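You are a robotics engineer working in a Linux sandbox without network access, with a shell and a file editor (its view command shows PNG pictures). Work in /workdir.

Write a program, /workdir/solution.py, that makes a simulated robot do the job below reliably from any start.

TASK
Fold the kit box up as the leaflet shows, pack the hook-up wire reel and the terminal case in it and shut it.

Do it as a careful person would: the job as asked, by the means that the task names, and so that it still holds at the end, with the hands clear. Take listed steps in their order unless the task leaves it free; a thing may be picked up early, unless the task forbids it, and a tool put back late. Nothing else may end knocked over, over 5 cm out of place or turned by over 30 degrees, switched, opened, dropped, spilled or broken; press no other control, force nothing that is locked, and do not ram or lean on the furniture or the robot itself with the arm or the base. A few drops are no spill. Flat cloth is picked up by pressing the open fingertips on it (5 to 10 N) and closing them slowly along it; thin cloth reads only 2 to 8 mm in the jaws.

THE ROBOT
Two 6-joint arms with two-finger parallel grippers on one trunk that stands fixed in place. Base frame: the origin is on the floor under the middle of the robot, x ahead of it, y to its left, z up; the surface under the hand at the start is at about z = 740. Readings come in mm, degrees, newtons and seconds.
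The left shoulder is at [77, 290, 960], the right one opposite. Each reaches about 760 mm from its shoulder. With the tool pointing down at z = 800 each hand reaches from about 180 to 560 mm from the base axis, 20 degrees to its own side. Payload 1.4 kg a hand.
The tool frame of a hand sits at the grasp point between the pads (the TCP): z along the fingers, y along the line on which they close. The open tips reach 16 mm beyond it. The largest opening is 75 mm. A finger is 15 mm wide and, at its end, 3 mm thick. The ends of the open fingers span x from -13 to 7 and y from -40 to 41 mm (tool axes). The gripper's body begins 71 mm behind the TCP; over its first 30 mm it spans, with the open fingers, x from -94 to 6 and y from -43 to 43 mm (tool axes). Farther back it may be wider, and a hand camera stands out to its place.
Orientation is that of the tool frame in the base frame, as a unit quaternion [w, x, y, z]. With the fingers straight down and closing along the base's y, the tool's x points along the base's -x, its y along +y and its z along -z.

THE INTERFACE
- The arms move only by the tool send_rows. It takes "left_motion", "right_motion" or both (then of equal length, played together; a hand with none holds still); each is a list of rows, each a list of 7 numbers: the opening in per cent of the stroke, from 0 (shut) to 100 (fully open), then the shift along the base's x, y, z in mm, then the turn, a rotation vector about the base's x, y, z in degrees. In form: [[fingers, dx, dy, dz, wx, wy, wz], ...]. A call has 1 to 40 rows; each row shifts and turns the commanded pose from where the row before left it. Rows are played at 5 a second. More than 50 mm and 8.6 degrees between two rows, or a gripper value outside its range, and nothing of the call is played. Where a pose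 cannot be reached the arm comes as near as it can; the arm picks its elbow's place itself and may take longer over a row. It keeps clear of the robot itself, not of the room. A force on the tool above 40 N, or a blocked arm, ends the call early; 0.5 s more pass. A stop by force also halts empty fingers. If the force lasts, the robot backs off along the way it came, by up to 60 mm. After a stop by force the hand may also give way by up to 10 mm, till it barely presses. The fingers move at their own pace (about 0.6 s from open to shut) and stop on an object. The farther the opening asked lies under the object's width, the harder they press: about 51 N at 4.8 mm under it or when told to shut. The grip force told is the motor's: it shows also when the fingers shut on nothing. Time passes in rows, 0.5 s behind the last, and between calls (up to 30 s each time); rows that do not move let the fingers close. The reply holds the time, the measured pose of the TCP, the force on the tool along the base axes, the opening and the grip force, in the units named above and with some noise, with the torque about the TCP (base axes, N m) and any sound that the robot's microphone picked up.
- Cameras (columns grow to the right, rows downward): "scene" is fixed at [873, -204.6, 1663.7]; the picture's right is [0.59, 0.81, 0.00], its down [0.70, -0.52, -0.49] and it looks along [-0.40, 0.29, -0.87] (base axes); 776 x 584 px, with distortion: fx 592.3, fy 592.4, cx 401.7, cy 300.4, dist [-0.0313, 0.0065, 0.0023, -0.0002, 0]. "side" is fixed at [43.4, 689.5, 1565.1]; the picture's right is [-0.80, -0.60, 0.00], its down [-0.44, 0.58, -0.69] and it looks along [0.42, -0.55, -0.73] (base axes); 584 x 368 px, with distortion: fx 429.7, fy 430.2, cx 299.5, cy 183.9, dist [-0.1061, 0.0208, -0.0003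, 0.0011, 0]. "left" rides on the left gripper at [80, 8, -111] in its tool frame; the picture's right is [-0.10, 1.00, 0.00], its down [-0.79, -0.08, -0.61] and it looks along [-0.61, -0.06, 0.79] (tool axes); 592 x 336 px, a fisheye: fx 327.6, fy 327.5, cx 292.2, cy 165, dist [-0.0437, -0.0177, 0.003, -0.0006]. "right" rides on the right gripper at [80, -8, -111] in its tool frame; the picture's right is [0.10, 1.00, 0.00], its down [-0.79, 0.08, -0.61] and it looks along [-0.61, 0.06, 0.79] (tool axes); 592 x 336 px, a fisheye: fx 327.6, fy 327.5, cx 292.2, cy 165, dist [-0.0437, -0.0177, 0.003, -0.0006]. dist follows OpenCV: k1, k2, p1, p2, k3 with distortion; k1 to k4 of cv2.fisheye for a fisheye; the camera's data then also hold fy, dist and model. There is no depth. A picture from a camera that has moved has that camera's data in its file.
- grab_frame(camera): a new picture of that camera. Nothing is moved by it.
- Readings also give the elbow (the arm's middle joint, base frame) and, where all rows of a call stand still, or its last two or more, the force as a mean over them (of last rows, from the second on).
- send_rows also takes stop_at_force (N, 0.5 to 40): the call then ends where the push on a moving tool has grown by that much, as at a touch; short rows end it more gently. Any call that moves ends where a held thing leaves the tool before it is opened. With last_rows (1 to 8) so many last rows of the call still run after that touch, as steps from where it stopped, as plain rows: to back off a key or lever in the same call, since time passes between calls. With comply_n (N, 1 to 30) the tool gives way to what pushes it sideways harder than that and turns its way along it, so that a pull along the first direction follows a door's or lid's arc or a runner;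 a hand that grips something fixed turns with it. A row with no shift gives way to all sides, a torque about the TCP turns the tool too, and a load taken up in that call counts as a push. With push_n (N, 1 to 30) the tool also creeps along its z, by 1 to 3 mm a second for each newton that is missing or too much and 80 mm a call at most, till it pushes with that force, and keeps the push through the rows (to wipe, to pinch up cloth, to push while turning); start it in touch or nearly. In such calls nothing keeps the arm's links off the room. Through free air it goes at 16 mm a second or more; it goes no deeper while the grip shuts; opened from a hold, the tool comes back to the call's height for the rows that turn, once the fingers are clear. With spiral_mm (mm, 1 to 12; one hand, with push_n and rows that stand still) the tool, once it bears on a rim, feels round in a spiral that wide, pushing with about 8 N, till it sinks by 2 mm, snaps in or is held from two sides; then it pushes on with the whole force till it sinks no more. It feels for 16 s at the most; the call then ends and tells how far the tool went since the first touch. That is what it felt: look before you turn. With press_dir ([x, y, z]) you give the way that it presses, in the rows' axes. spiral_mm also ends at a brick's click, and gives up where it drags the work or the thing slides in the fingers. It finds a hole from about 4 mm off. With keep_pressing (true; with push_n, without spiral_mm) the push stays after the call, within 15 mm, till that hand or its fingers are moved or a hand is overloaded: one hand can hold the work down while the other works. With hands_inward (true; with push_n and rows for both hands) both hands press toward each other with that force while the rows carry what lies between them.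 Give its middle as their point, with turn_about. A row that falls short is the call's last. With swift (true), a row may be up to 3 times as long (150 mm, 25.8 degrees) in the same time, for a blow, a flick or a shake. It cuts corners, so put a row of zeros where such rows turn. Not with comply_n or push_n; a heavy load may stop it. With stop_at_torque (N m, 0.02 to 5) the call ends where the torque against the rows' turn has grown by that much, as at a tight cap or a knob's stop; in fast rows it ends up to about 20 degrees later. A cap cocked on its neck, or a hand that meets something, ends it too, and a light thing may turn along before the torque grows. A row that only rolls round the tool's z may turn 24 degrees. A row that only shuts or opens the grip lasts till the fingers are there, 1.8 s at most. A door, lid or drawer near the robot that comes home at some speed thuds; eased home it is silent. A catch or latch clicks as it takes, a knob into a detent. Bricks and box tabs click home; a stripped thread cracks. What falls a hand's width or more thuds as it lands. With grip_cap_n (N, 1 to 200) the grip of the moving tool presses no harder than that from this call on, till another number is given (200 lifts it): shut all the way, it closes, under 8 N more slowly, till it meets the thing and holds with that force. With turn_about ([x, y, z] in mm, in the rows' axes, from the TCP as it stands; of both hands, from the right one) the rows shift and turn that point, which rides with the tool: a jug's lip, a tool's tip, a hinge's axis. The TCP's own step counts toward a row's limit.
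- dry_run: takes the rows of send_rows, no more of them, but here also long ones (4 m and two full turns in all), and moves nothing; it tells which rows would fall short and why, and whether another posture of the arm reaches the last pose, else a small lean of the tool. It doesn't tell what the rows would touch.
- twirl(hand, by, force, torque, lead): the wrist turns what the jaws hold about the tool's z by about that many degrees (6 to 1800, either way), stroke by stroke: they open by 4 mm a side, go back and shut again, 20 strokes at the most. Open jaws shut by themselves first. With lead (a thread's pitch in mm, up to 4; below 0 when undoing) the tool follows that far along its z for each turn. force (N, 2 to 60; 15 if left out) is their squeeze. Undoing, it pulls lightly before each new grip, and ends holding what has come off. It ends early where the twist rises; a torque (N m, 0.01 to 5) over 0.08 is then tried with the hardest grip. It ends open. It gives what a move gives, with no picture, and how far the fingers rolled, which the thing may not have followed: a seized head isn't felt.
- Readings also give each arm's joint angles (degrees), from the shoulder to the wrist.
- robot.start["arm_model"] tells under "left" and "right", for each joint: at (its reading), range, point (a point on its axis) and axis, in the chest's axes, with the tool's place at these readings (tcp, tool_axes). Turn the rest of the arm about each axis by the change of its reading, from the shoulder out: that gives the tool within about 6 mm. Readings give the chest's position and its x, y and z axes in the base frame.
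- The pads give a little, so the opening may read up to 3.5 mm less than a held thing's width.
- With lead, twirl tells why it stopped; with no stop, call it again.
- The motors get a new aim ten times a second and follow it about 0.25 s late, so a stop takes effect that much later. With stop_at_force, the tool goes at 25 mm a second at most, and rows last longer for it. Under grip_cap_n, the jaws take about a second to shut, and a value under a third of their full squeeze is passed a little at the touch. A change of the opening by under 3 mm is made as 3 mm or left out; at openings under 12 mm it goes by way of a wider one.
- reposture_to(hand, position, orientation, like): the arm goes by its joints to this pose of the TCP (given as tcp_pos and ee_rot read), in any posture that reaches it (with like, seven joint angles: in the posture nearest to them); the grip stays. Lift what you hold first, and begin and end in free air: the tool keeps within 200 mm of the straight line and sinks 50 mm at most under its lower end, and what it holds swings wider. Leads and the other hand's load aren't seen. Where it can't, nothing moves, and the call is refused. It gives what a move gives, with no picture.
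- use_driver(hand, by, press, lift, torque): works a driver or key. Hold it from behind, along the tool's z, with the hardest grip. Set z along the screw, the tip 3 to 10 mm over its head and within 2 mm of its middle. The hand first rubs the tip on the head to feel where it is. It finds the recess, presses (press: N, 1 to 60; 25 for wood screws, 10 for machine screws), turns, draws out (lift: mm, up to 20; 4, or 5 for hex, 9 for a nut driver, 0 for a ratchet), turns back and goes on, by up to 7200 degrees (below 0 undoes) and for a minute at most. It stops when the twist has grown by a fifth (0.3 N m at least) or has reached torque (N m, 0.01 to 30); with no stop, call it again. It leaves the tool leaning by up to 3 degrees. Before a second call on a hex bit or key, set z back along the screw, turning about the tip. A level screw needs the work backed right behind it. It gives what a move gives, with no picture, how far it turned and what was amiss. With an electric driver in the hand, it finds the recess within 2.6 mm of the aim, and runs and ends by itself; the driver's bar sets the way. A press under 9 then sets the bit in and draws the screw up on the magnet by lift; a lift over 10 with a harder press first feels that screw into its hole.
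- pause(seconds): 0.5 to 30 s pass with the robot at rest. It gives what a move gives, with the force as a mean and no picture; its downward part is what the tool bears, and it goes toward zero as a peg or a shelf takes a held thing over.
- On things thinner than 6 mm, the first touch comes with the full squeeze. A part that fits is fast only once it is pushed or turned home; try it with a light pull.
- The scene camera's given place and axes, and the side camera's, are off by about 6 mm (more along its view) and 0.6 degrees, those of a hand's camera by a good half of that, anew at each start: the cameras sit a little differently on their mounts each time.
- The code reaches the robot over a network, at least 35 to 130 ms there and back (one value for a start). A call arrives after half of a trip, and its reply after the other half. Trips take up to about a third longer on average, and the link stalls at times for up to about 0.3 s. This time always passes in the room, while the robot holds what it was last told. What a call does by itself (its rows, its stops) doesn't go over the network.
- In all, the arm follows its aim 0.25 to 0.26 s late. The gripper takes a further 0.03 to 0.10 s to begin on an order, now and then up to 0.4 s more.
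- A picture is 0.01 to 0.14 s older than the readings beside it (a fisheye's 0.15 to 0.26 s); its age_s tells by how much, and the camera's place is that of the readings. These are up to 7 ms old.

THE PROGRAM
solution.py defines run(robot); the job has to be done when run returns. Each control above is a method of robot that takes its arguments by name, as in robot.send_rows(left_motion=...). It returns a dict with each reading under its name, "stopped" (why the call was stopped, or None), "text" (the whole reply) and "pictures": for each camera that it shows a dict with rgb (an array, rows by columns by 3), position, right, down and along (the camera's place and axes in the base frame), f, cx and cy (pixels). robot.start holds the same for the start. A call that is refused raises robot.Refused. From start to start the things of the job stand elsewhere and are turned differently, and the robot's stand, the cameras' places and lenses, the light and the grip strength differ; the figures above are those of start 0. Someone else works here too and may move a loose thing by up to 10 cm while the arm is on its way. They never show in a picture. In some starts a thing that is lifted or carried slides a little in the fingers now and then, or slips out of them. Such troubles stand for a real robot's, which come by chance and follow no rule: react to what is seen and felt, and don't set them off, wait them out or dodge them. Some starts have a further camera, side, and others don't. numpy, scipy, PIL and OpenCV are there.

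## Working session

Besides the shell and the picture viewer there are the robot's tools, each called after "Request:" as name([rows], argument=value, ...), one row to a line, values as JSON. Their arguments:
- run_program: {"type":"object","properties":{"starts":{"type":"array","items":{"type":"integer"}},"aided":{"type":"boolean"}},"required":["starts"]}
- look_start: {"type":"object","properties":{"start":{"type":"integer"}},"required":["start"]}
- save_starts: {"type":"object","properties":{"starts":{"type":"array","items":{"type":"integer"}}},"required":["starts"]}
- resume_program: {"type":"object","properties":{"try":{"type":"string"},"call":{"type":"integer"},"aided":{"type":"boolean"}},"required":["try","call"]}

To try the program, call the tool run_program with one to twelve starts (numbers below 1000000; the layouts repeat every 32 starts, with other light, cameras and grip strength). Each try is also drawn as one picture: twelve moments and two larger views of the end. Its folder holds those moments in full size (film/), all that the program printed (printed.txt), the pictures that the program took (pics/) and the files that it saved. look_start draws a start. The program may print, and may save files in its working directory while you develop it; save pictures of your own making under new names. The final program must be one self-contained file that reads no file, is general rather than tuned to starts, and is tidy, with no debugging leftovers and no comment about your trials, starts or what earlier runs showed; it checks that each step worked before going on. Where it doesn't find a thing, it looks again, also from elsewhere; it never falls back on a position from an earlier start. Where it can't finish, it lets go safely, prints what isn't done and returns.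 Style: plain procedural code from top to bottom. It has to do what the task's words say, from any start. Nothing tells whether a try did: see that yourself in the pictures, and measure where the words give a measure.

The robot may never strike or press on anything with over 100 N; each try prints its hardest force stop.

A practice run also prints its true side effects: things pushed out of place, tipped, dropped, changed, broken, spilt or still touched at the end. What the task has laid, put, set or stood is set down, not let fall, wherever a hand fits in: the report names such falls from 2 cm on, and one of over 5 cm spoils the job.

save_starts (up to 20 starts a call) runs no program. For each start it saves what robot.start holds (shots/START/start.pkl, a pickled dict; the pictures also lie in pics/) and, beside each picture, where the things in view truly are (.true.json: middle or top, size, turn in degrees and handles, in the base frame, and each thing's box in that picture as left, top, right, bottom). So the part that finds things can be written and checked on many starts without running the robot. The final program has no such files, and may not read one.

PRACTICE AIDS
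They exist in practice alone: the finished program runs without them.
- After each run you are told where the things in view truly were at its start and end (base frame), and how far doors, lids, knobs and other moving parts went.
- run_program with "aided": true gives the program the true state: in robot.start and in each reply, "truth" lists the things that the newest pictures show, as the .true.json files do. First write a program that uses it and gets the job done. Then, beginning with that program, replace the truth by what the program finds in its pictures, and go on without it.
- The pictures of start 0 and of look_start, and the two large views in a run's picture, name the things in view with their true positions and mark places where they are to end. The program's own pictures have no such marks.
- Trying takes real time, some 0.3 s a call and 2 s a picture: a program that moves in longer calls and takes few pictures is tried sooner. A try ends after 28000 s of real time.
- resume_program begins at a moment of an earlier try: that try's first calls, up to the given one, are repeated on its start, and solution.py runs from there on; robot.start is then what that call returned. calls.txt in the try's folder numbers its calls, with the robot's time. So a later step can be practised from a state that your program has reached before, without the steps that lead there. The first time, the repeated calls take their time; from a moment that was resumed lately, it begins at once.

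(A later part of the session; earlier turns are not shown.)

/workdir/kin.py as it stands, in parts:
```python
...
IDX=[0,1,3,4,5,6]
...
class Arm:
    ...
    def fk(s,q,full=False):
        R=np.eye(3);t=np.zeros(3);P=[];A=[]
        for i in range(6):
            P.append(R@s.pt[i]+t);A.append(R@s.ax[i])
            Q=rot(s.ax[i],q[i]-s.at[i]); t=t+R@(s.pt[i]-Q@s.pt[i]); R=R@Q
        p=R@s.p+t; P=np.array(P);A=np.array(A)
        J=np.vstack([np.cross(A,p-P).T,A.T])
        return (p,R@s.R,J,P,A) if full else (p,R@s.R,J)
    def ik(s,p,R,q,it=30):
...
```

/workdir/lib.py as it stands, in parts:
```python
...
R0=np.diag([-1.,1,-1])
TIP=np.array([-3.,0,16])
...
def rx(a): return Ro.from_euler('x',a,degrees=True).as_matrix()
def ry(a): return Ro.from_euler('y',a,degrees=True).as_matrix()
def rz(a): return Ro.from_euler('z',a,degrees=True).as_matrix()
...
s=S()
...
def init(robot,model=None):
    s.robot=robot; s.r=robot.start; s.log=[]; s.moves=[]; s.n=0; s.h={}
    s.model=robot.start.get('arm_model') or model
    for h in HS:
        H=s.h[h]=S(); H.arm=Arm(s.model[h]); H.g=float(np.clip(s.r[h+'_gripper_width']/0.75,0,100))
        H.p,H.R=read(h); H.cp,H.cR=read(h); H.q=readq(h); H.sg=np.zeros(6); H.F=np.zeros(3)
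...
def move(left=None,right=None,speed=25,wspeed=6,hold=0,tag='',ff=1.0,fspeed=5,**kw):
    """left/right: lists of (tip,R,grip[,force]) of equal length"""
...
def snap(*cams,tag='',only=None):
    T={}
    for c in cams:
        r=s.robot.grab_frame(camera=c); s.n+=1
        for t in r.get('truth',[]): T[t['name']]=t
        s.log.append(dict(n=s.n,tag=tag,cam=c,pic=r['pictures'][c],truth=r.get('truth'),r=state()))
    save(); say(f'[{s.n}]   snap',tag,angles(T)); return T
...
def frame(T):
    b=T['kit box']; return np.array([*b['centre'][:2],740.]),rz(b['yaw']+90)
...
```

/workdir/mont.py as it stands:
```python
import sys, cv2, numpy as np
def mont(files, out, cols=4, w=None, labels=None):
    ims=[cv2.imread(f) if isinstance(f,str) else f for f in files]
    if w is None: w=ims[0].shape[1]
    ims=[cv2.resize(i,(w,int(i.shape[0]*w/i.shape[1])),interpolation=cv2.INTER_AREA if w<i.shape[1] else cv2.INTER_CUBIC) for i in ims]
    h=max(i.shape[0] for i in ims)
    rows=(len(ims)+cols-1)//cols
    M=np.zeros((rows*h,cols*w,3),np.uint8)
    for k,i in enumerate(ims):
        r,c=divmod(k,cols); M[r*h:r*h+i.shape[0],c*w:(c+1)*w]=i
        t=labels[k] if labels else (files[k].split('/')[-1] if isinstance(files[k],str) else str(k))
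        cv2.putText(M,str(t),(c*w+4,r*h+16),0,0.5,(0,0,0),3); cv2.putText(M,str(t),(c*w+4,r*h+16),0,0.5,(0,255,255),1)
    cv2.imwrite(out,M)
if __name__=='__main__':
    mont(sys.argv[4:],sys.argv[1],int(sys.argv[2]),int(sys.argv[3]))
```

```bash
cd /workdir; cd $(ls -d runs/* | tail -1); pwd; cut -c1-200 out.txt
```

```text
/workdir/runs/009_start0
[29]   snap  box [404.0, -46.0, 741.0] -15.0 tilt 0 lfe=6.8
[30] down l: tip[329.8  81.8 758.8] e[0. 0. 0.] r[0. 0. 0.] F[-0.3 -0.5  1. ] w75.0 ['stops so far: 1, the hardest at 40 N', 'stopped in row 9 (left hand): the force on the tool passed its limit at 40
[31] push l: tip[352.8  77.7 758.9] e[-2.1  3.9  0.3] r[ 0.4  1.3 -0. ] F[-0.4  1.8  1.1] w75.0 ['stops so far: 1, the hardest at 40 N']
[32]   snap  box [407.0, -47.0, 741.0] -17.0 tilt 0 lfe=9.5
[33] push l: tip[356.7  75.7 762.5] e[-5.   3.6 -3.1] r[0.7 1.6 0.2] F[ 0.1  0.9 -1.9] w75.0 ['stops so far: 1, the hardest at 40 N']
[34]   snap  box [408.0, -48.0, 741.0] -17.0 tilt 0 lfe=13.3
[35] a45 l: tip[370.4  73.6 783.7] e[-4.2  4.9 -4.6] r[0.8 1.4 0.1] F[-0.8 -0.3 -1.4] w75.0 ['stops so far: 1, the hardest at 40 N']
[36]   snap  box [410.0, -48.0, 742.0] -19.0 tilt 0 lfe=34.2
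[37] back l: tip[360.4  73.5 762.5] e[-3.2  2.  -3.6] r[ 0.1  0.3 -0.2] F[-1.3  1.3  0.8] w75.0 ['stops so far: 1, the hardest at 40 N']
[38]   snap  box [411.0, -48.0, 741.0] -19.0 tilt 0 lfe=14.1
[39] a65 l: tip[383.   69.4 792.7] e[-3.1  3.8 -4. ] r[0.8 1.4 0.2] F[-2.4  1.6 -0.3] w75.0 ['stops so far: 1, the hardest at 40 N']
[40]   snap  box [416.0, -49.0, 742.0] -22.0 tilt 0 lfe=39.8
[41] back l: tip[360.6  72.5 763.4] e[-2.9  1.  -2.6] r[ 0.3  0.5 -0.1] F[-0.3 -0.4  0.2] w75.0 ['stops so far: 1, the hardest at 40 N']
[42]   snap  box [418.0, -50.0, 741.0] -23.0 tilt 0 lfe=16.5
[43] a90 l: tip[404.6  61.1 800.5] e[ 1.   0.3 -0.3] r[ 0.  -0.1  0.3] F[-1.7  0.   0.6] w75.0 ['stops so far: 1, the hardest at 40 N']
[44]   snap  box [418.0, -50.0, 741.0] -23.0 tilt 0 lfe=16.5
[46]   snap  box [418.0, -50.0, 741.0] -23.0 tilt 0 lfe=16.5
[47] back l: tip[368.9  70.3 781.4] e[-1.4  0.6 -1.5] r[ 0.1  0.2 -0.2] F[0.  0.  0.5] w75.0 ['stops so far: 1, the hardest at 40 N']
[48]   snap  box [418.0, -50.0, 741.0] -23.0 tilt 0 lfe=16.5
[49] a110 l: tip[418.   56.8 798.5] e[ 0.5 -0.3  0.2] r[-0.1 -0.2  0.3] F[0.4 0.  0.5] w75.0 ['stops so far: 1, the hardest at 40 N']
[50]   snap  box [418.0, -50.0, 741.0] -23.0 tilt 0 lfe=16.5
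[51] back l: tip[378.5  68.7 790.3] e[-1.7  1.7 -2.9] r[ 0.2  0.4 -0.1] F[ 0.8 -1.  -0.2] w75.0 ['stops so far: 1, the hardest at 40 N']
[52]   snap  box [418.0, -50.0, 741.0] -23.0 tilt 0 lfe=16.5
[53] a130 l: tip[432.6  51.9 792.2] e[ 2.8 -1.8  1.1] r[-0.3 -0.4 -0.1] F[-1.7  0.2  0.4] w75.0 ['stops so far: 1, the hardest at 40 N']
[54]   snap  box [418.0, -50.0, 741.0] -23.0 tilt 0 lfe=16.5
[55] back l: tip[391.6  64.5 797.1] e[-1.4  0.9 -2.2] r[ 0.3  0.3 -0.1] F[ 1.8  0.1 -0.5] w75.0 ['stops so far: 1, the hardest at 40 N']
[56]   snap  box [418.0, -50.0, 741.0] -23.0 tilt 0 lfe=16.5
[58]   snap  box [418.0, -50.0, 741.0] -23.0 tilt 0 lfe=16.5
[60]   snap  box [418.0, -50.0, 741.0] -23.0 tilt 0 lfe=16.4
```

```bash
cd /workdir/runs/009_start0; sed -n 2p out.txt | cut -c100-; python3 /workdir/mont.py /workdir/v/a.png 3 500 $(ls pics/*left.png | sed -n '3p;5p;7p')
```

```text
 1, the hardest at 40 N', 'stopped in row 9 (left hand): the force on the tool passed its limit at 40 N (the readings are from after the stop); the commanded pose is now the measured one']
```

View /workdir/v/a.png

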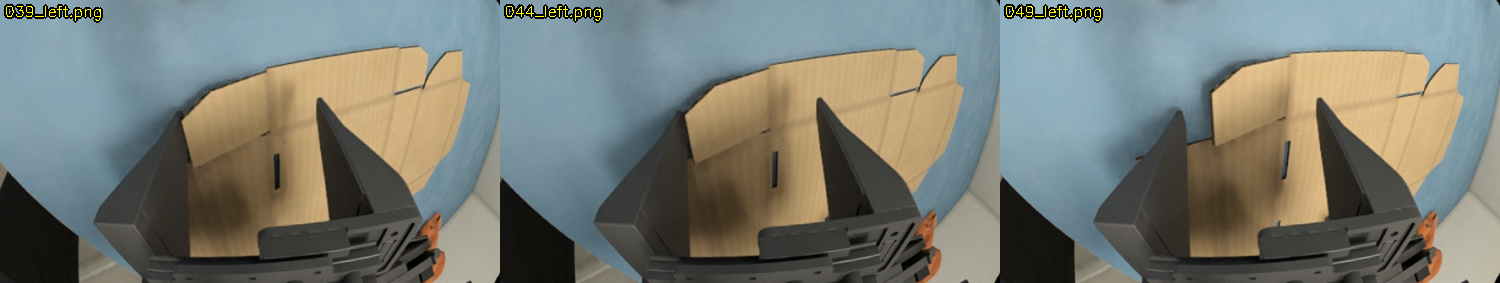

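```bash
cd /workdir
pip list 2>/dev/null | wc -l; pip list 2>/dev/null | tr -s ' ' | tr '\n' ';' | cut -c1-600
cat > solution.py <<'E'
import sys; sys.path.insert(0,'/workdir')
from lib import *
def ok(h,t,R):
    H=s.h[h]; q=H.arm.ik(t-R@TIP,R,H.q); p=H.arm.fk(q)[0]
    return np.linalg.norm(p+R@TIP-t)<1 and np.all(q>H.arm.rng[:,0]+.08) and np.all(q<H.arm.rng[:,1]-.08) and q[2]>0.35
def run(robot):
    init(robot)
    T={t['name']:t for t in robot.start['truth']}
    c,B=frame(T); W=lambda u,v,z: c+B@np.array([u,v,z])
    rng=np.random.default_rng(int(c[0]))
    park={'left':(np.array([260,380,950.]),R0,100),'right':(np.array([260,-380,950.]),R0,100)}
    move(left=[park['left']],right=[park['right']],speed=35)
    snap('scene')
    for h,sg in (('left',1),('right',-1)):
        k=0
        while k<22:
            t=W(rng.uniform(-90,120),rng.uniform(-60,60)+20*sg,rng.uniform(45,150)); R=rx(rng.uniform(-35,15)*sg)@ry(rng.uniform(-30,10))@rz(rng.uniform(-100,60)*sg)@R0
            if not ok(h,t,R): continue
            k+=1; move(**{h:[(t,R,100)]},hold=1); snap(h)
        move(**{h:[(W(0,0,120),ry(-10)@R0,100),(W(0,0,22),None,None)]},hold=1); snap(h,tag='low')
        move(**{h:[(W(0,0,0),None,None)]},speed=4,hold=1); snap(h,tag='touch')
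        for F in ((0,0,-5),(0,0,-12),(0,0,-20),(0,0,-5)):
            move(**{h:[(W(0,0,0),None,None,F)]},hold=3,tag=str(F)); snap(h,tag=str(F))
        move(**{h:[(W(0,0,0),None,None,(0,0,-15))]})
        for k in range(3):
            move(**{h:[(W(-15*(k+1)*sg,0,0),None,None,(0,0,-15))]},speed=5,hold=2,tag='drag'); snap(h,tag='drag')
        move(**{h:[(None,None,None),(W(-45*sg,0,100),None,None),park[h]]})
        c,B=frame(snap('scene'))
E
```

```text
0
```

Request:
run_program(starts=[0,19], aided=true)

```text
start 0: the program ran to its end; ended at 197 s after 132 calls; force stops 0; side effects: none; picture: runs/010_start0/film.png
truly, at the start (base frame, mm): kit box middle [400.0, -46.0, 741.0], turned -103.0 degrees; hook-up wire reel middle [387.0, -248.0, 749.0], turned -128.0 degrees; kit box inside top [401.0, -46.0, 743.0], turned -103.0 degrees; terminal case middle [378.0, 189.0, 749.0], turned -97.0 degrees; kit box right front ear middle [287.0, -129.0, 741.0], turned to -0.0 degrees (shut 90.0, open 0.0); kit box left front ear middle [333.0, 77.0, 741.0], turned to -0.0 degrees (shut 90.0, open 0.0); kit box right side middle [377.0, -149.0, 741.0], turned to -0.0 degrees (shut 90.0, open 0.0); kit box front wall middle [311.0, -26.0, 741.0], turned to -0.0 degrees (shut 90.0, open 0.0); kit box wall top middle [284.0, -20.0, 741.0], turned to -0.0 degrees (shut 90.0, open 0.0); kit box inner wall middle [258.0, -14.0, 741.0], turned to 0.0 degrees (shut 90.0, open 0.0); kit box left side middle [423.0, 57.0, 741.0], turned to -0.0 degrees (shut 90.0, open 0.0); kit box right back ear middle [465.0, -169.0, 741.0], turned to 0.0 degrees (shut 90.0, open 0.0); kit box back wall middle [488.0, -66.0, 741.0], turned to -0.0 degrees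 (shut 90.0, open 0.0); kit box left back ear middle [511.0, 37.0, 741.0], turned to 0.0 degrees (shut 90.0, open 0.0); kit box right lid wing middle [554.0, -178.0, 741.0], turned to 0.0 degrees (shut 90.0, open 0.0); kit box lid middle [572.0, -84.0, 741.0], turned to -0.0 degrees (shut 90.0, open 0.0)
truly, at the end (base frame, mm): kit box middle [402.0, -48.0, 741.0], turned -102.0 degrees; hook-up wire reel middle [387.0, -248.0, 749.0], turned -128.0 degrees; kit box inside top [404.0, -48.0, 743.0], turned -102.0 degrees; terminal case middle [378.0, 189.0, 749.0], turned -97.0 degrees; kit box right front ear middle [289.0, -132.0, 742.0], turned to 0.0 degrees (shut 90.0, open 0.0); kit box right side middle [380.0, -151.0, 742.0], turned to 0.1 degrees (shut 90.0, open 0.0); yellow patch lead middle [320.0, 658.0, 742.0]; kit box right back ear middle [468.0, -170.0, 742.0], turned to 0.1 degrees (shut 90.0, open 0.0); yellow plug middle [427.0, 634.0, 746.0], turned -90.0 degrees; kit box left front ear middle [334.0, 75.0, 742.0], turned to 0.0 degrees (shut 90.0, open 0.0); yellow plug middle [427.0, 682.0, 746.0], turned -90.0 degrees; kit box front wall middle [313.0, -29.0, 742.0], turned to 0.0 degrees (shut 90.0, open 0.0); kit box wall top middle [287.0, -23.0, 742.0], turned to 0.0 degrees (shut 90.0, open 0.0); kit box left side middle [425.0, 55.0, 742.0], turned to 0.0 degrees (shut 90.0, open 0.0); kit box right lid wing middle [557.0, -179.0, 742.0], turned to 0.0 degrees (shut 90.0, open 0.0); orange workshop t-shirt middle [609.0, -539.0, 776.0], its own corners (two of the hem, then the upper outer ends) [[613.0, -458.0, 742.0], [632.0, -534.0, 741.0], [511.0, -555.0, 741.0], [682.0, -478.0, 743.0]], the middle of its top edge [557.0, -629.0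, 742.0], 17% lying open
truly, parts that move: kit box right front ear turns from 90 (shut) to 0 (open) degrees: -0 at the start, -0 to -0 on the way, 0 at the end; kit box left front ear turns from 90 (shut) to 0 (open) degrees: -0 at the start, -0 to -0 on the way, 0 at the end; kit box right side turns from 90 (shut) to 0 (open) degrees: -0 at the start, -0 to 0.1 on the way, 0.1 at the end; kit box front wall turns from 90 (shut) to 0 (open) degrees: -0 at the start, -0 to -0 on the way, 0 at the end; kit box wall top turns from 90 (shut) to 0 (open) degrees: -0 at the start, -0 to -0 on the way, 0 at the end; kit box inner wall turns from 90 (shut) to 0 (open) degrees: 0 at the start, 0 to 0 on the way, -0 at the end; kit box left side turns from 90 (shut) to 0 (open) degrees: -0 at the start, -0 to -0 on the way, 0 at the end; kit box right back ear turns from 90 (shut) to 0 (open) degrees: 0 at the start, 0 to 0.1 on the way, 0.1 at the end

start 19: the program ran to its end; ended at 206 s after 132 calls; force stops 0; side effects: none; picture: runs/010_start19/film.png
truly, at the start (base frame, mm): kit box middle [436.0, -34.0, 741.0], turned -81.0 degrees; hook-up wire reel middle [320.0, -275.0, 749.0], turned -62.0 degrees; kit box inside top [437.0, -34.0, 743.0], turned -81.0 degrees; terminal case middle [303.0, 196.0, 749.0], turned -104.0 degrees; kit box right front ear middle [361.0, -153.0, 741.0], turned to -0.0 degrees (shut 90.0, open 0.0); kit box right side middle [452.0, -139.0, 741.0], turned to -0.0 degrees (shut 90.0, open 0.0); kit box wall top middle [319.0, -52.0, 741.0], turned to -0.0 degrees (shut 90.0, open 0.0); kit box front wall middle [346.0, -48.0, 741.0], turned to -0.0 degrees (shut 90.0, open 0.0); kit box left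 front ear middle [328.0, 56.0, 741.0], turned to -0.0 degrees (shut 90.0, open 0.0); kit box inner wall middle [292.0, -56.0, 741.0], turned to 0.0 degrees (shut 90.0, open 0.0); kit box left side middle [420.0, 70.0, 741.0], turned to -0.0 degrees (shut 90.0, open 0.0); kit box right back ear middle [541.0, -125.0, 741.0], turned to 0.0 degrees (shut 90.0, open 0.0); kit box back wall middle [526.0, -20.0, 741.0], turned to -0.0 degrees (shut 90.0, open 0.0); kit box left back ear middle [509.0, 84.0, 741.0], turned to 0.0 degrees (shut 90.0, open 0.0); kit box right lid wing middle [627.0, -101.0, 741.0], turned to 0.0 degrees (shut 90.0, open 0.0); kit box lid middle [610.0, -7.0, 741.0], turned to -0.0 degrees (shut 90.0, open 0.0)
truly, at the end (base frame, mm): kit box middle [437.0, -34.0, 742.0], turned -82.0 degrees; hook-up wire reel middle [320.0, -275.0, 749.0], turned -62.0 degrees; kit box inside top [439.0, -34.0, 743.0], turned -82.0 degrees; terminal case middle [303.0, 196.0, 749.0], turned -104.0 degrees; kit box right front ear middle [361.0, -152.0, 742.0], turned to 0.0 degrees (shut 90.0, open 0.0); kit box leaflet middle [572.0, 342.0, 873.0], turned -82.0 degrees; yellow patch lead middle [270.0, 658.0, 742.0]; yellow plug middle [377.0, 634.0, 746.0], turned -90.0 degrees; kit box right side middle [453.0, -139.0, 742.0], turned to 0.1 degrees (shut 90.0, open 0.0); orange workshop t-shirt middle [559.0, -539.0, 776.0], its own corners (two of the hem, then the upper outer ends) [[563.0, -458.0, 742.0], [582.0, -534.0, 741.0], [461.0, -555.0, 741.0], [632.0, -478.0, 743.0]], the middle of its top edge [507.0, -629.0, 742.0], 17% lying open; yellow plug middle [377.0, 682.0, 746.0], turned -90.0 degrees; kit box inner wall middle [293.0, -55.0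, 742.0], turned to 0.0 degrees (shut 90.0, open 0.0); kit box left front ear middle [330.0, 57.0, 742.0], turned to 0.0 degrees (shut 90.0, open 0.0); kit box wall top middle [320.0, -52.0, 742.0], turned to 0.0 degrees (shut 90.0, open 0.0); kit box front wall middle [347.0, -47.0, 742.0], turned to 0.1 degrees (shut 90.0, open 0.0); kit box left side middle [421.0, 70.0, 742.0], turned to 0.1 degrees (shut 90.0, open 0.0)
truly, parts that move: kit box right front ear turns from 90 (shut) to 0 (open) degrees: -0 at the start, -0 to -0 on the way, 0 at the end; kit box right side turns from 90 (shut) to 0 (open) degrees: -0 at the start, -0 to 0.1 on the way, 0.1 at the end; kit box wall top turns from 90 (shut) to 0 (open) degrees: -0 at the start, -0 to -0 on the way, 0 at the end; kit box front wall turns from 90 (shut) to 0 (open) degrees: -0 at the start, -0 to 0.1 on the way, 0.1 at the end; kit box left front ear turns from 90 (shut) to 0 (open) degrees: -0 at the start, -0 to -0 on the way, 0 at the end; kit box inner wall turns from 90 (shut) to 0 (open) degrees: 0 at the start, 0 to 0 on the way, 0 at the end; kit box left side turns from 90 (shut) to 0 (open) degrees: -0 at the start, -0 to 0.1 on the way, 0.1 at the end; kit box right back ear turns from 90 (shut) to 0 (open) degrees: 0 at the start, 0 to 0 on the way, 0 at the end
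```

```bash
cd /workdir; grep -E "drag|\(0, 0" runs/010_start0/out.txt | grep -v "snap (" | cut -c1-130 | head -10; cat > an2.py <<'E'
import pickle,sys
from kin import *; from lib import q2R
np.set_printoptions(precision=2,suppress=True,linewidth=200)
for run in sys.argv[1:]:
  D=pickle.load(open(run+'/log.pkl','rb'))
  for h in ('left','right'):
    A=Arm(D['model'][h]); last=None; X=[];Sg=[];Q=[];E=[]
    for m in D['moves']:
        r=m['r']; q=np.radians(np.array(r[h+'_joint angles'])[IDX]); p=np.array(r[h+'_tcp_pos']); R=q2R(r[h+'_ee_rot'])
        if (last is not None and np.allclose(last,m['cmd'][h][0])) or p[2]<775: continue
        last=m['cmd'][h][0]
        q2=A.ik(p,R,q); qc=A.ik(m['cmd'][h][0],m['cmd'][h][1],q)
        X.append(np.degrees(qc-q2)); Sg.append(m['des'][h][3]); E.append(p-m['des'][h][0])
    X=np.array(X);Sg=np.array(Sg)
    f=np.array([np.polyfit(Sg[:,i],X[:,i],1) for i in range(6)])
    print(run,h,'fric',f[:,0],'bias',f[:,1],'res',(X-Sg*f[:,0]-f[:,1]).std(0),'E',np.mean(E,0),np.std(E,0))
E
python3 an2.py runs/010_start0 runs/010_start19
```

```text
[51] (0, 0, -5) l: tip[397.5 -46.6 747.9] e[-2.5 -0.5  7.9] r[-0.1  0.  -0.4] F[ 0.8  1.2 11.5] w74.7 
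[53] (0, 0, -12) l: tip[396.1 -47.  745.6] e[-3.8 -0.9  5.7] r[-0.3  0.4 -0.5] F[ 0.9  0.6 18.9] w74.7 
[55] (0, 0, -20) l: tip[393.7 -45.5 741.7] e[-6.   0.8  1.9] r[-0.9  1.4 -0.4] F[-0.9  3.7 26.3] w74.7 
[57] (0, 0, -5) l: tip[396.7 -47.  747.1] e[-3.1 -0.7  7.2] r[-1.1  0.9 -0.4] F[ 0.   0.9 12.1] w74.7 
[60] drag l: tip[394.3 -47.1 745.2] e[ 8.6 -3.9  5.1] r[-2.3 -0.9  0.4] F[ 2.7  0.1 17.2] w74.7 
[61]   snap drag box [400.0, -46.0, 741.0] -13.0 tilt 0 
[62] drag l: tip[392.1 -46.8 745.9] e[20.3 -6.9  5.5] r[-2.3 -4.2  0.4] F[ 3.7  0.  16.4] w74.7 
[63]   snap drag box [400.0, -46.0, 741.0] -13.0 tilt 0 
[64] drag l: tip[390.8 -47.2 746.7] e[ 32.8 -10.6   5.9] r[-2.8 -7.4  0.4] F[ 5.4 -0.9 14.6] w74.7 
[65]   snap drag box [400.0, -46.0, 741.0] -13.0 tilt 0 
runs/010_start0 left fric [0.27 0.87 0.43 0.41 0.44 0.45] bias [ 0.01 -0.06 -0.26  0.06  0.03 -0.06] res [0.07 0.21 0.24 0.22 0.17 0.14] E [-1.1   0.77 -1.06] [1.48 1.38 2.13]
runs/010_start0 right fric [0.26 0.61 0.37 0.28 0.4  0.45] bias [-0.09 -0.03  0.15 -0.13 -0.07 -0.04] res [0.1  0.18 0.5  0.27 0.2  0.15] E [-0.5   0.14  0.09] [1.36 1.39 2.14]
runs/010_start19 left fric [0.26 0.97 0.57 0.54 0.34 0.41] bias [ 0.06 -0.08 -0.15  0.1   0.03  0.05] res [0.1  0.28 0.52 0.39 0.18 0.16] E [-0.07  0.81 -0.85] [1.19 1.26 2.09]
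runs/010_start19 right fric [0.19 0.93 0.55 0.44 0.46 0.47] bias [ 0.09  0.   -0.28  0.02  0.03  0.03] res [0.14 0.35 0.59 0.39 0.17 0.12] E [-1.08 -1.26 -1.33] [1.09 1.84 2.29]
```

```bash
cd /workdir; cat > vis.py <<'E'
import numpy as np, cv2
from scipy.spatial.transform import Rotation as Ro
from scipy.ndimage import map_coordinates
def vr(v): return Ro.from_rotvec(v,degrees=True).as_matrix()
def rv(R): return Ro.from_matrix(R).as_rotvec(degrees=True)
def rz(a): return vr([0,0,a])
def mirror(pts): return [(u,-v) for u,v in pts[::-1]]
def both(pts): return pts+mirror(pts)
SIDE=[(63.3,81.5),(63.3,129.5),(-63.3,129.5),(-63.3,81.5)]
FEAR=[(-63.3,127.5),(-103,127.5),(-121.5,118),(-121.5,84),(-63.3,84)]
BEAR=[(63.3,84),(117.3,84),(117.3,118),(99,127.5),(63.3,127.5)]
WING=[(231,77),(217,117),(166,117),(143,105),(129,92),(122,77)]
# name: parent, hinge point, hinge axis, outline (anticlockwise), numbers of the cut edges
PANELS={
 'base':(None,(0,0),(1,0),both([(66.6,81.5),(-66.6,81.5)]),[]),
 'ls':('base',(0,81.5),(1,0),SIDE,[1]),
 'rs':('base',(0,-81.5),(-1,0),mirror(SIDE),[1]),
 'lfe':('ls',(-63.3,0),(0,1),FEAR,[0,1,2,3]),
 'rfe':('rs',(-63.3,0),(0,1),mirror(FEAR),[0,1,2,3]),
 'lbe':('ls',(63.3,0),(0,-1),BEAR,[0,1,2,3]),
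 'rbe':('rs',(63.3,0),(0,-1),mirror(BEAR),[0,1,2,3]),
 'fw':('base',(-66.6,0),(0,1),both([(-66.6,81.5),(-114.6,81.5)]),[0,2]),
 'wt':('fw',(-114.6,0),(0,1),both([(-114.6,78),(-121.5,78)]),[0,2]),
 'iw':('wt',(-121.5,0),(0,1),both([(-121.5,78),(-166,76),(-166,62),(-169,61),(-169,29),(-166,28)]),[0,1,3,5,7,9,10]),
 'bw':('base',(66.6,0),(0,-1),both([(114.5,80),(66.6,80)]),[0,2]),
 'l':('bw',(114.5,0),(0,-1),both([(237.6,77),(114.5,77)]),[]),
 'llw':('l',(0,77),(1,0),WING,[0,1,2,3,4]),
 'rlw':('l',(0,-77),(-1,0),mirror(WING),[0,1,2,3,4]),
 'lf':('l',(237.6,0),(0,-1),both([(277.5,61),(237.6,72)]),[0,2,3]),
}
SLOT=[(-62.5,27),(-62.5,63),(-57.5,63),(-57.5,27)]
NAMES=list(PANELS)
def samples(step=4):
    out=[]
    for k,(n,(_,_,_,poly,cut)) in enumerate(PANELS.items()):
        E=[(poly[i],poly[(i+1)%len(poly)]) for i in cut]
        if n=='base': E=[(S[i],S[(i+1)%4]) for S in (SLOT,mirror(SLOT)) for i in range(4)]
        for j,(a,b) in enumerate(E):
            a,b=np.array(a,float),np.array(b,float); L=np.linalg.norm(b-a); d=(b-a)/L; m=max(1,int((L-2)/step))
            for t in (np.arange(m)+.5)/m: out.append([k,*(a+d*(1+(L-2)*t)),d[0],d[1],j])
    return np.array(out)
SM=samples(); SK=SM[:,0].astype(int)
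def frames(ang):
    F={}
    for n,(par,hp,ax,_,_) in PANELS.items():
        if par is None: F[n]=(np.eye(3),np.array([0,0,1.5])); continue
        R,t=F[par]; Q=vr(np.array([*ax,0.])*ang.get(n,0)); h=np.array([*hp,0.])
        F[n]=(R@Q,t+R@(h-Q@h))
    return np.array([F[n][0] for n in NAMES]),np.array([F[n][1] for n in NAMES])
def lens(cam,X):
    x,y,z=X[...,0],X[...,1],X[...,2]; k=cam['dist']
    if cam['model']=='fisheye':
        r=np.hypot(x,y)+1e-9; th=np.minimum(np.arctan2(r,z),1.4); t2=th*th
        d=th*(1+t2*(k[0]+t2*(k[1]+t2*(k[2]+t2*k[3]))))/r; a=x*d;b=y*d
    else:
        x=x/z;y=y/z;r2=x*x+y*y;s=1+r2*(k[0]+r2*(k[1]+r2*k[4]))
        a=x*s+2*k[2]*x*y+k[3]*(r2+2*x*x); b=y*s+k[2]*(r2+2*y*y)+2*k[3]*x*y
    return np.stack([cam['f']*a+cam['cx'],cam['fy']*b+cam['cy']],-1)
def campose(cam): return np.array(cam['position'],float),Ro.from_matrix(np.array([cam['right'],cam['down'],cam['along']]).T).as_matrix()
def hidden(Rs,ts,eye,P,own):
    """which panel lies between eye and P (near), and behind P (far)"""
    near=np.zeros(len(P),bool); far=near.copy()
    for k,n in enumerate(NAMES):
        e=Rs[k].T@(eye-ts[k]); D=(P-ts[k])@Rs[k]-e
        t=(np.sign(e[2])*1.5-e[2])/np.where(abs(D[:,2])<1e-6,1e-6,D[:,2]); X=e[:2]+D[:,:2]*t[:,None]
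        H=HULL[k]; ins=((X@H[:,:2].T-H[:,2]).max(1)<0.5)&(own!=k)&(t>0)
        near|=ins&(t<0.99); far|=ins&(t>1.01)
    return near,far
def hull(poly):
    p=cv2.convexHull(np.float32(poly))[:,0]; d=np.roll(p,-1,0)-p; n=np.c_[d[:,1],-d[:,0]]/np.linalg.norm(d,axis=1)[:,None]
    return np.c_[n,(n*p).sum(1)]
HULL=[hull(PANELS[n][3]) for n in NAMES]
def points(ang,side,idx):
    Rs,ts=frames(ang); k=SK[idx]
    return np.einsum('nij,nj->ni',Rs[k],np.c_[SM[idx,1:3],1.5*side])+ts[k]
def visible(cam,eye,Rc,ang):
    Rs,ts=frames(ang); idx=np.arange(len(SM)); R=Rs[SK]
    side=np.sign(np.einsum('ni,ni->n',eye-ts[SK],R[:,:,2])); P=points(ang,side,idx)
    D=np.einsum('nij,nj->ni',R[:,:,:2],SM[:,3:5]); O=np.einsum('nij,nj->ni',R[:,:,:2],np.c_[SM[:,4],-SM[:,3]])
    px=lens(cam,(P-eye)@Rc); d=lens(cam,(P+D-eye)@Rc)-px; o=lens(cam,(P+O-eye)@Rc)-px
    n=np.c_[d[:,1],-d[:,0]]/(np.linalg.norm(d,axis=1)[:,None]+1e-9); n*=np.sign((n*o).sum(1))[:,None]
    V=(eye-P)/np.linalg.norm(eye-P,axis=1)[:,None]
    near,far=hidden(Rs,ts,eye,P,SK); h,w=cam['rgb'].shape[:2]
    ok=~near&(px[:,0]>3)&(px[:,0]<w-4)&(px[:,1]>3)&(px[:,1]<h-4)&(abs((V*R[:,:,2]).sum(1))>0.15)&(((P-eye)@Rc)[:,2]>20)
    return idx[ok],side[ok],px[ok],n[ok],far[ok],((V*O).sum(1))[ok]
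def prep(cam):
    if 'f32' not in cam: cam['f32']=cv2.GaussianBlur(cam['rgb'].astype(np.float32),(0,0),0.7)
    return cam['f32']
def profiles(cam,px,n,r):
    k=np.arange(-r-5,r+6,dtype=np.float32); X=(px[:,None]+n[:,None]*k[None,:,None]).astype(np.float32); t=np.c_[n[:,1],-n[:,0]].astype(np.float32)[:,None]
    return sum(cv2.remap(prep(cam),(X+t*j)[...,0],(X+t*j)[...,1],cv2.INTER_LINEAR,borderMode=cv2.BORDER_REPLICATE) for j in (-1,0,1))/3
def measure(cam,px,n,far,r):
    C=profiles(cam,px,n,r); R,G,B=C[...,0],C[...,1],C[...,2]
    warm=(R-B)/(R+B+10); card=(warm>0.11)&(warm<0.5)&(G>B)&(G>0.66*R)&(R>45)
    dark=(abs(warm)<0.11)&(R+G+B<200)&(warm>-0.07)
    c=R-0.4*B; m=C.shape[1]; at=lambda A,j: A[:,5+j:m-5+j]
    g=(at(c,-1)-at(c,1))/(at(c,-3)+15)
    g=np.where(far[:,None],np.maximum(g,-0.7*g),g)
    g=g*(at(card,-3)&~(at(dark,3)&at(dark,5)))
    j=np.argmax(g*np.exp(-0.5*(np.arange(-r,r+1)/(r*0.9))**2),1); i=np.arange(len(j)); jj=np.clip(j,1,2*r-1)
    a,b,d=g[i,jj-1],g[i,jj],g[i,jj+1]; sub=np.clip(0.5*(a-d)/np.minimum(a-2*b+d,-1e-6),-1,1)
    return px+n*(jj-r+sub)[:,None],(b>0.12)&(j==jj),b
def fit_cam(cam,eye,Rc,ang,radii=(30,20,12,8,5,3,3)):
    for r in radii:
        idx,side,px,n,far,face=visible(cam,eye,Rc,ang); m,ok,g=measure(cam,px,n,far,r)
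        P=points(ang,side,idx)[ok]; m=m[ok]; n=n[ok]
        res=lambda x: ((lens(cam,(P-eye-x[:3])@(vr(x[3:])@Rc))-m)*n).sum(1)
        x=np.zeros(6); J=np.array([(res(e*0.01)-res(x))/0.01 for e in np.eye(6)]).T
        for _ in range(6):
            e=res(x); w=1/(1+(e/(r/5))**2); A=J.T@(J*w[:,None])+np.diag([1,1,1,4,4,4])*(r/10)**2*0.3
            x=x-np.linalg.solve(A,J.T@(w*e))
        e=res(x); eye=eye+x[:3]; Rc=vr(x[3:])@Rc
    return eye,Rc,dict(e=e,idx=idx[ok],P=P,m=m,n=n,nvis=len(idx),A=A,face=face[ok])
def draw(cam,eye,Rc,ang,m=None,s=2):
    im=cv2.resize(cam['rgb'][...,::-1],None,fx=s,fy=s,interpolation=cv2.INTER_CUBIC); px=visible(cam,eye,Rc,ang)[2]
    for p in px: cv2.circle(im,tuple(np.int32((p+.5)*s*16-8)),20,(0,0,255),-1,shift=4)
    for p in (m if m is not None else []): cv2.circle(im,tuple(np.int32((p+.5)*s*16-8)),14,(0,255,0),-1,shift=4)
    return im
E
cat > an3.py <<'E'
import pickle,sys,json,time
from vis import *; from mont import mont
np.set_printoptions(precision=1,suppress=True,linewidth=200)
PO=json.load(open('poses.json')); out={}; ims=[]
for run in sys.argv[1:]:
    D=pickle.load(open(run+'/log.pkl','rb')); x,y,a=PO[run.split('start')[1]]; c=np.array([x,y,740]);B=rz(a); o=[]
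    for L in D['log']:
        if L['cam']=='scene': continue
        cam=L['pic']; e0,R0=campose(cam); e0=B.T@(e0-c); R0=B.T@R0
        e,R,I=fit_cam(cam,e0,R0,{}); del cam['f32']
        o.append((L,e,R,I))
    out[run]=o
    for h in ('left','right'):
        oo=[k for k in o if k[0]['cam']==h]
        print(run,h,[(int((abs(I['e'])<1).sum()),I['nvis']) for _,_,_,I in oo][:24])
    ims+=[draw(o[k][0]['pic'],o[k][1],o[k][2],{},o[k][3]['m']) for k in (3,36)]
pickle.dump(out,open('fit.pkl','wb')); mont(ims,'v/a.png',2,900)
E
time python3 an3.py runs/010_start0 runs/010_start19
```

```text
runs/010_start0 left [(291, 328), (241, 284), (175, 215), (205, 417), (192, 257), (236, 301), (227, 350), (159, 191), (197, 222), (177, 266), (172, 281), (165, 253), (177, 266), (143, 206), (148, 198), (303, 384), (302, 360), (251, 330), (202, 253), (248, 274), (244, 265), (234, 282), (167, 311), (149, 325)]
runs/010_start0 right [(230, 314), (251, 319), (197, 246), (254, 320), (210, 263), (195, 246), (105, 105), (237, 340), (189, 218), (167, 248), (176, 214), (176, 267), (223, 305), (219, 280), (198, 306), (227, 303), (274, 328), (211, 248), (303, 335), (199, 224), (273, 355), (188, 229), (187, 322), (196, 336)]
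runs/010_start19 left [(223, 318), (287, 354), (241, 336), (215, 255), (192, 326), (279, 372), (156, 226), (183, 256), (274, 361), (287, 394), (173, 228), (281, 397), (186, 301), (299, 414), (231, 325), (255, 360), (196, 305), (217, 286), (235, 364), (192, 286), (187, 280), (303, 387), (163, 319), (155, 316)]
runs/010_start19 right [(178, 244), (255, 318), (270, 349), (182, 219), (206, 281), (161, 192), (157, 166), (257, 297), (236, 287), (161, 215), (239, 303), (194, 311), (251, 351), (267, 313), (242, 449), (265, 319), (229, 407), (204, 261), (249, 359), (217, 253), (247, 321), (156, 197), (155, 320), (154, 331)]
real	0m8.000s
user	0m6.828s
sys	0m0.799s
```

View /workdir/v/a.png

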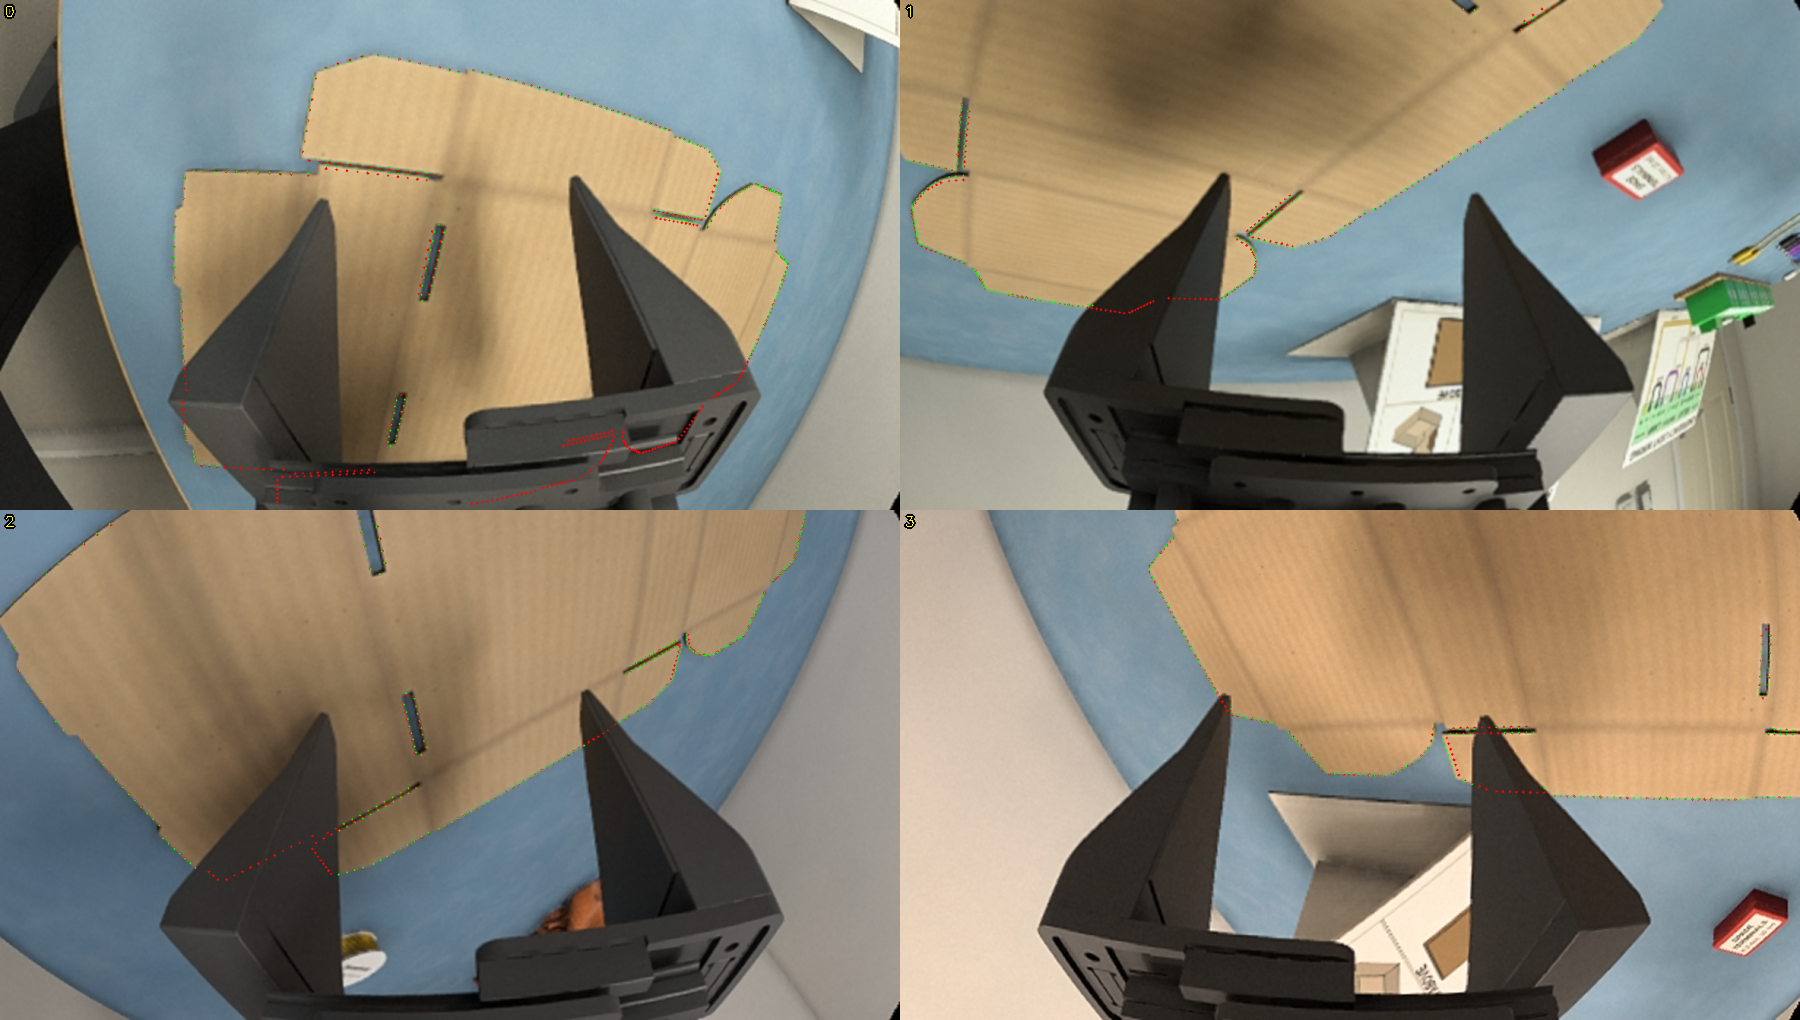

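```bash
cd /workdir; cat > an4.py <<'E'
import pickle,collections
from vis import *
out=pickle.load(open('fit.pkl','rb')); acc=collections.defaultdict(list)
for run,o in out.items():
  for L,e,R,I in o:
    if (abs(I['e'])<1).sum()<0.6*I['nvis']: continue
    cam=L['pic']; idx,side,px,n,far,face=visible(cam,e,R,{}); m,ok,g=measure(cam,px,n,far,6); del cam['f32']
    P=points({},side,idx); O=np.c_[SM[idx,4],-SM[idx,3],0*idx]
    sc=((lens(cam,(P+O-e)@R)-px)*n).sum(1); d=((m-px)*n).sum(1)/sc
    for i,dd,s_,f in zip(idx[ok],d[ok],sc[ok],face[ok]):
        if s_>0.9: acc[(NAMES[SK[i]],int(SM[i,5]))].append((i,dd,f))
for k in sorted(acc):
    a=np.array(acc[k]); ii=np.unique(a[:,0]).astype(int); med=np.array([np.median(a[a[:,0]==i,1]) for i in ii])
    if k[0][0]=='r': continue
    h=max(1,len(ii)//3)
    print(k,len(a),SM[ii[0],1:3].round(),SM[ii[-1],1:3].round(),'%.1f %.1f %.1f'%(med[:h].mean(),np.median(med),med[-h:].mean()),'face/away %.1f %.1f'%(np.median(a[a[:,2]>0.1,1]) if (a[:,2]>0.1).any() else 9,np.median(a[a[:,2]<0,1]) if (a[:,2]<0).any() else 9))
E
python3 an4.py
```

```text
('base', 0) 372 [-62.  30.] [-62.  60.] 0.3 0.3 0.3 face/away 0.3 0.3
('base', 1) 32 [-60.  63.] [-60.  63.] 0.3 0.3 0.3 face/away 0.3 0.4
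('base', 2) 392 [-58.  60.] [-58.  30.] 0.1 0.1 0.1 face/away 0.1 0.1
('base', 3) 43 [-60.  27.] [-60.  27.] -0.8 -0.8 -0.8 face/away -0.8 -1.0
('base', 4) 365 [-58. -30.] [-58. -60.] 0.1 0.1 0.1 face/away 0.1 0.1
('base', 5) 29 [-60. -63.] [-60. -63.] 0.1 0.1 0.1 face/away 0.1 0.1
('base', 6) 359 [-62. -60.] [-62. -30.] 0.4 0.3 0.3 face/away 0.2 0.4
('base', 7) 36 [-60. -27.] [-60. -27.] -0.9 -0.9 -0.9 face/away -0.8 -1.0
('bw', 0) 469 [111.  80.] [70. 80.] 1.0 1.0 1.0 face/away 0.9 1.0
('bw', 1) 396 [ 70. -80.] [111. -80.] 1.0 1.0 1.1 face/away 1.2 1.0
('fw', 0) 209 [-70.  82.] [-112.   82.] 0.4 0.5 0.5 face/away 0.5 0.5
('fw', 1) 226 [-112.  -82.] [-70. -82.] 0.5 0.5 0.4 face/away 0.6 0.5
('iw', 0) 118 [-125.   78.] [-163.   76.] -0.1 -0.5 -0.7 face/away -0.4 -0.2
('iw', 1) 43 [-166.   73.] [-166.   65.] 0.1 0.1 0.1 face/away 0.2 0.0
('iw', 2) 116 [-169.   58.] [-169.   32.] -0.1 -0.0 -0.0 face/away 0.2 -0.0
('iw', 3) 237 [-166.   25.] [-166.  -25.] 0.0 0.1 0.1 face/away 0.4 0.1
('iw', 4) 112 [-169.  -32.] [-169.  -58.] 0.0 0.0 0.1 face/away 9.0 0.0
('iw', 5) 38 [-166.  -65.] [-166.  -73.] 0.1 0.1 0.2 face/away 9.0 0.1
('iw', 6) 158 [-163.  -76.] [-125.  -78.] -0.5 -0.2 -0.1 face/away -0.2 -0.2
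('lbe', 0) 513 [66. 84.] [114.  84.] -0.3 -0.3 -0.3 face/away -0.4 -0.2
('lbe', 1) 142 [117.  87.] [117. 115.] 1.4 1.5 1.7 face/away 9.0 1.5
('lbe', 2) 49 [114. 120.] [102. 126.] -0.2 -0.3 -0.4 face/away 9.0 -0.4
('lbe', 3) 152 [ 96. 128.] [ 66. 128.] -0.1 -0.1 -0.1 face/away -0.5 -0.1
('lf', 0) 35 [274.  62.] [241.  71.] -0.3 0.1 0.3 face/away -0.0 0.1
('lf', 1) 63 [241. -71.] [274. -62.] 0.3 0.1 -0.2 face/away -0.1 0.2
('lfe', 0) 83 [-66. 128.] [-100.  128.] -0.2 -0.2 -0.2 face/away 9.0 -0.2
('lfe', 1) 32 [-106.  126.] [-119.  120.] -0.2 -0.2 -0.2 face/away -1.3 -0.2
('lfe', 2) 121 [-122.  115.] [-122.   87.] 0.9 0.8 0.8 face/away 0.6 0.8
('lfe', 3) 259 [-118.   84.] [-66.  84.] -0.0 -0.2 -0.2 face/away -0.4 -0.1
('llw', 0) 9 [230.  80.] [219. 110.] -0.2 -0.5 -1.0 face/away 9.0 -0.5
('llw', 1) 89 [214. 117.] [169. 117.] -0.1 -0.2 -0.2 face/away -0.3 -0.1
('llw', 2) 144 [163. 115.] [146. 107.] 0.0 0.2 -0.1 face/away 0.1 0.1
('llw', 3) 129 [141. 103.] [131.  94.] 0.2 0.9 1.0 face/away 0.9 0.7
('llw', 4) 85 [128.  89.] [123.  80.] 1.8 1.8 1.8 face/away 2.0 2.0
('ls', 0) 550 [ 60. 130.] [-60. 130.] -0.2 -0.2 -0.2 face/away -0.5 -0.1
('wt', 0) 13 [-118.   78.] [-118.   78.] -0.0 -0.0 -0.0 face/away 0.2 -0.1
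('wt', 1) 19 [-118.  -78.] [-118.  -78.] 0.0 0.0 0.0 face/away 0.3 -0.0
```

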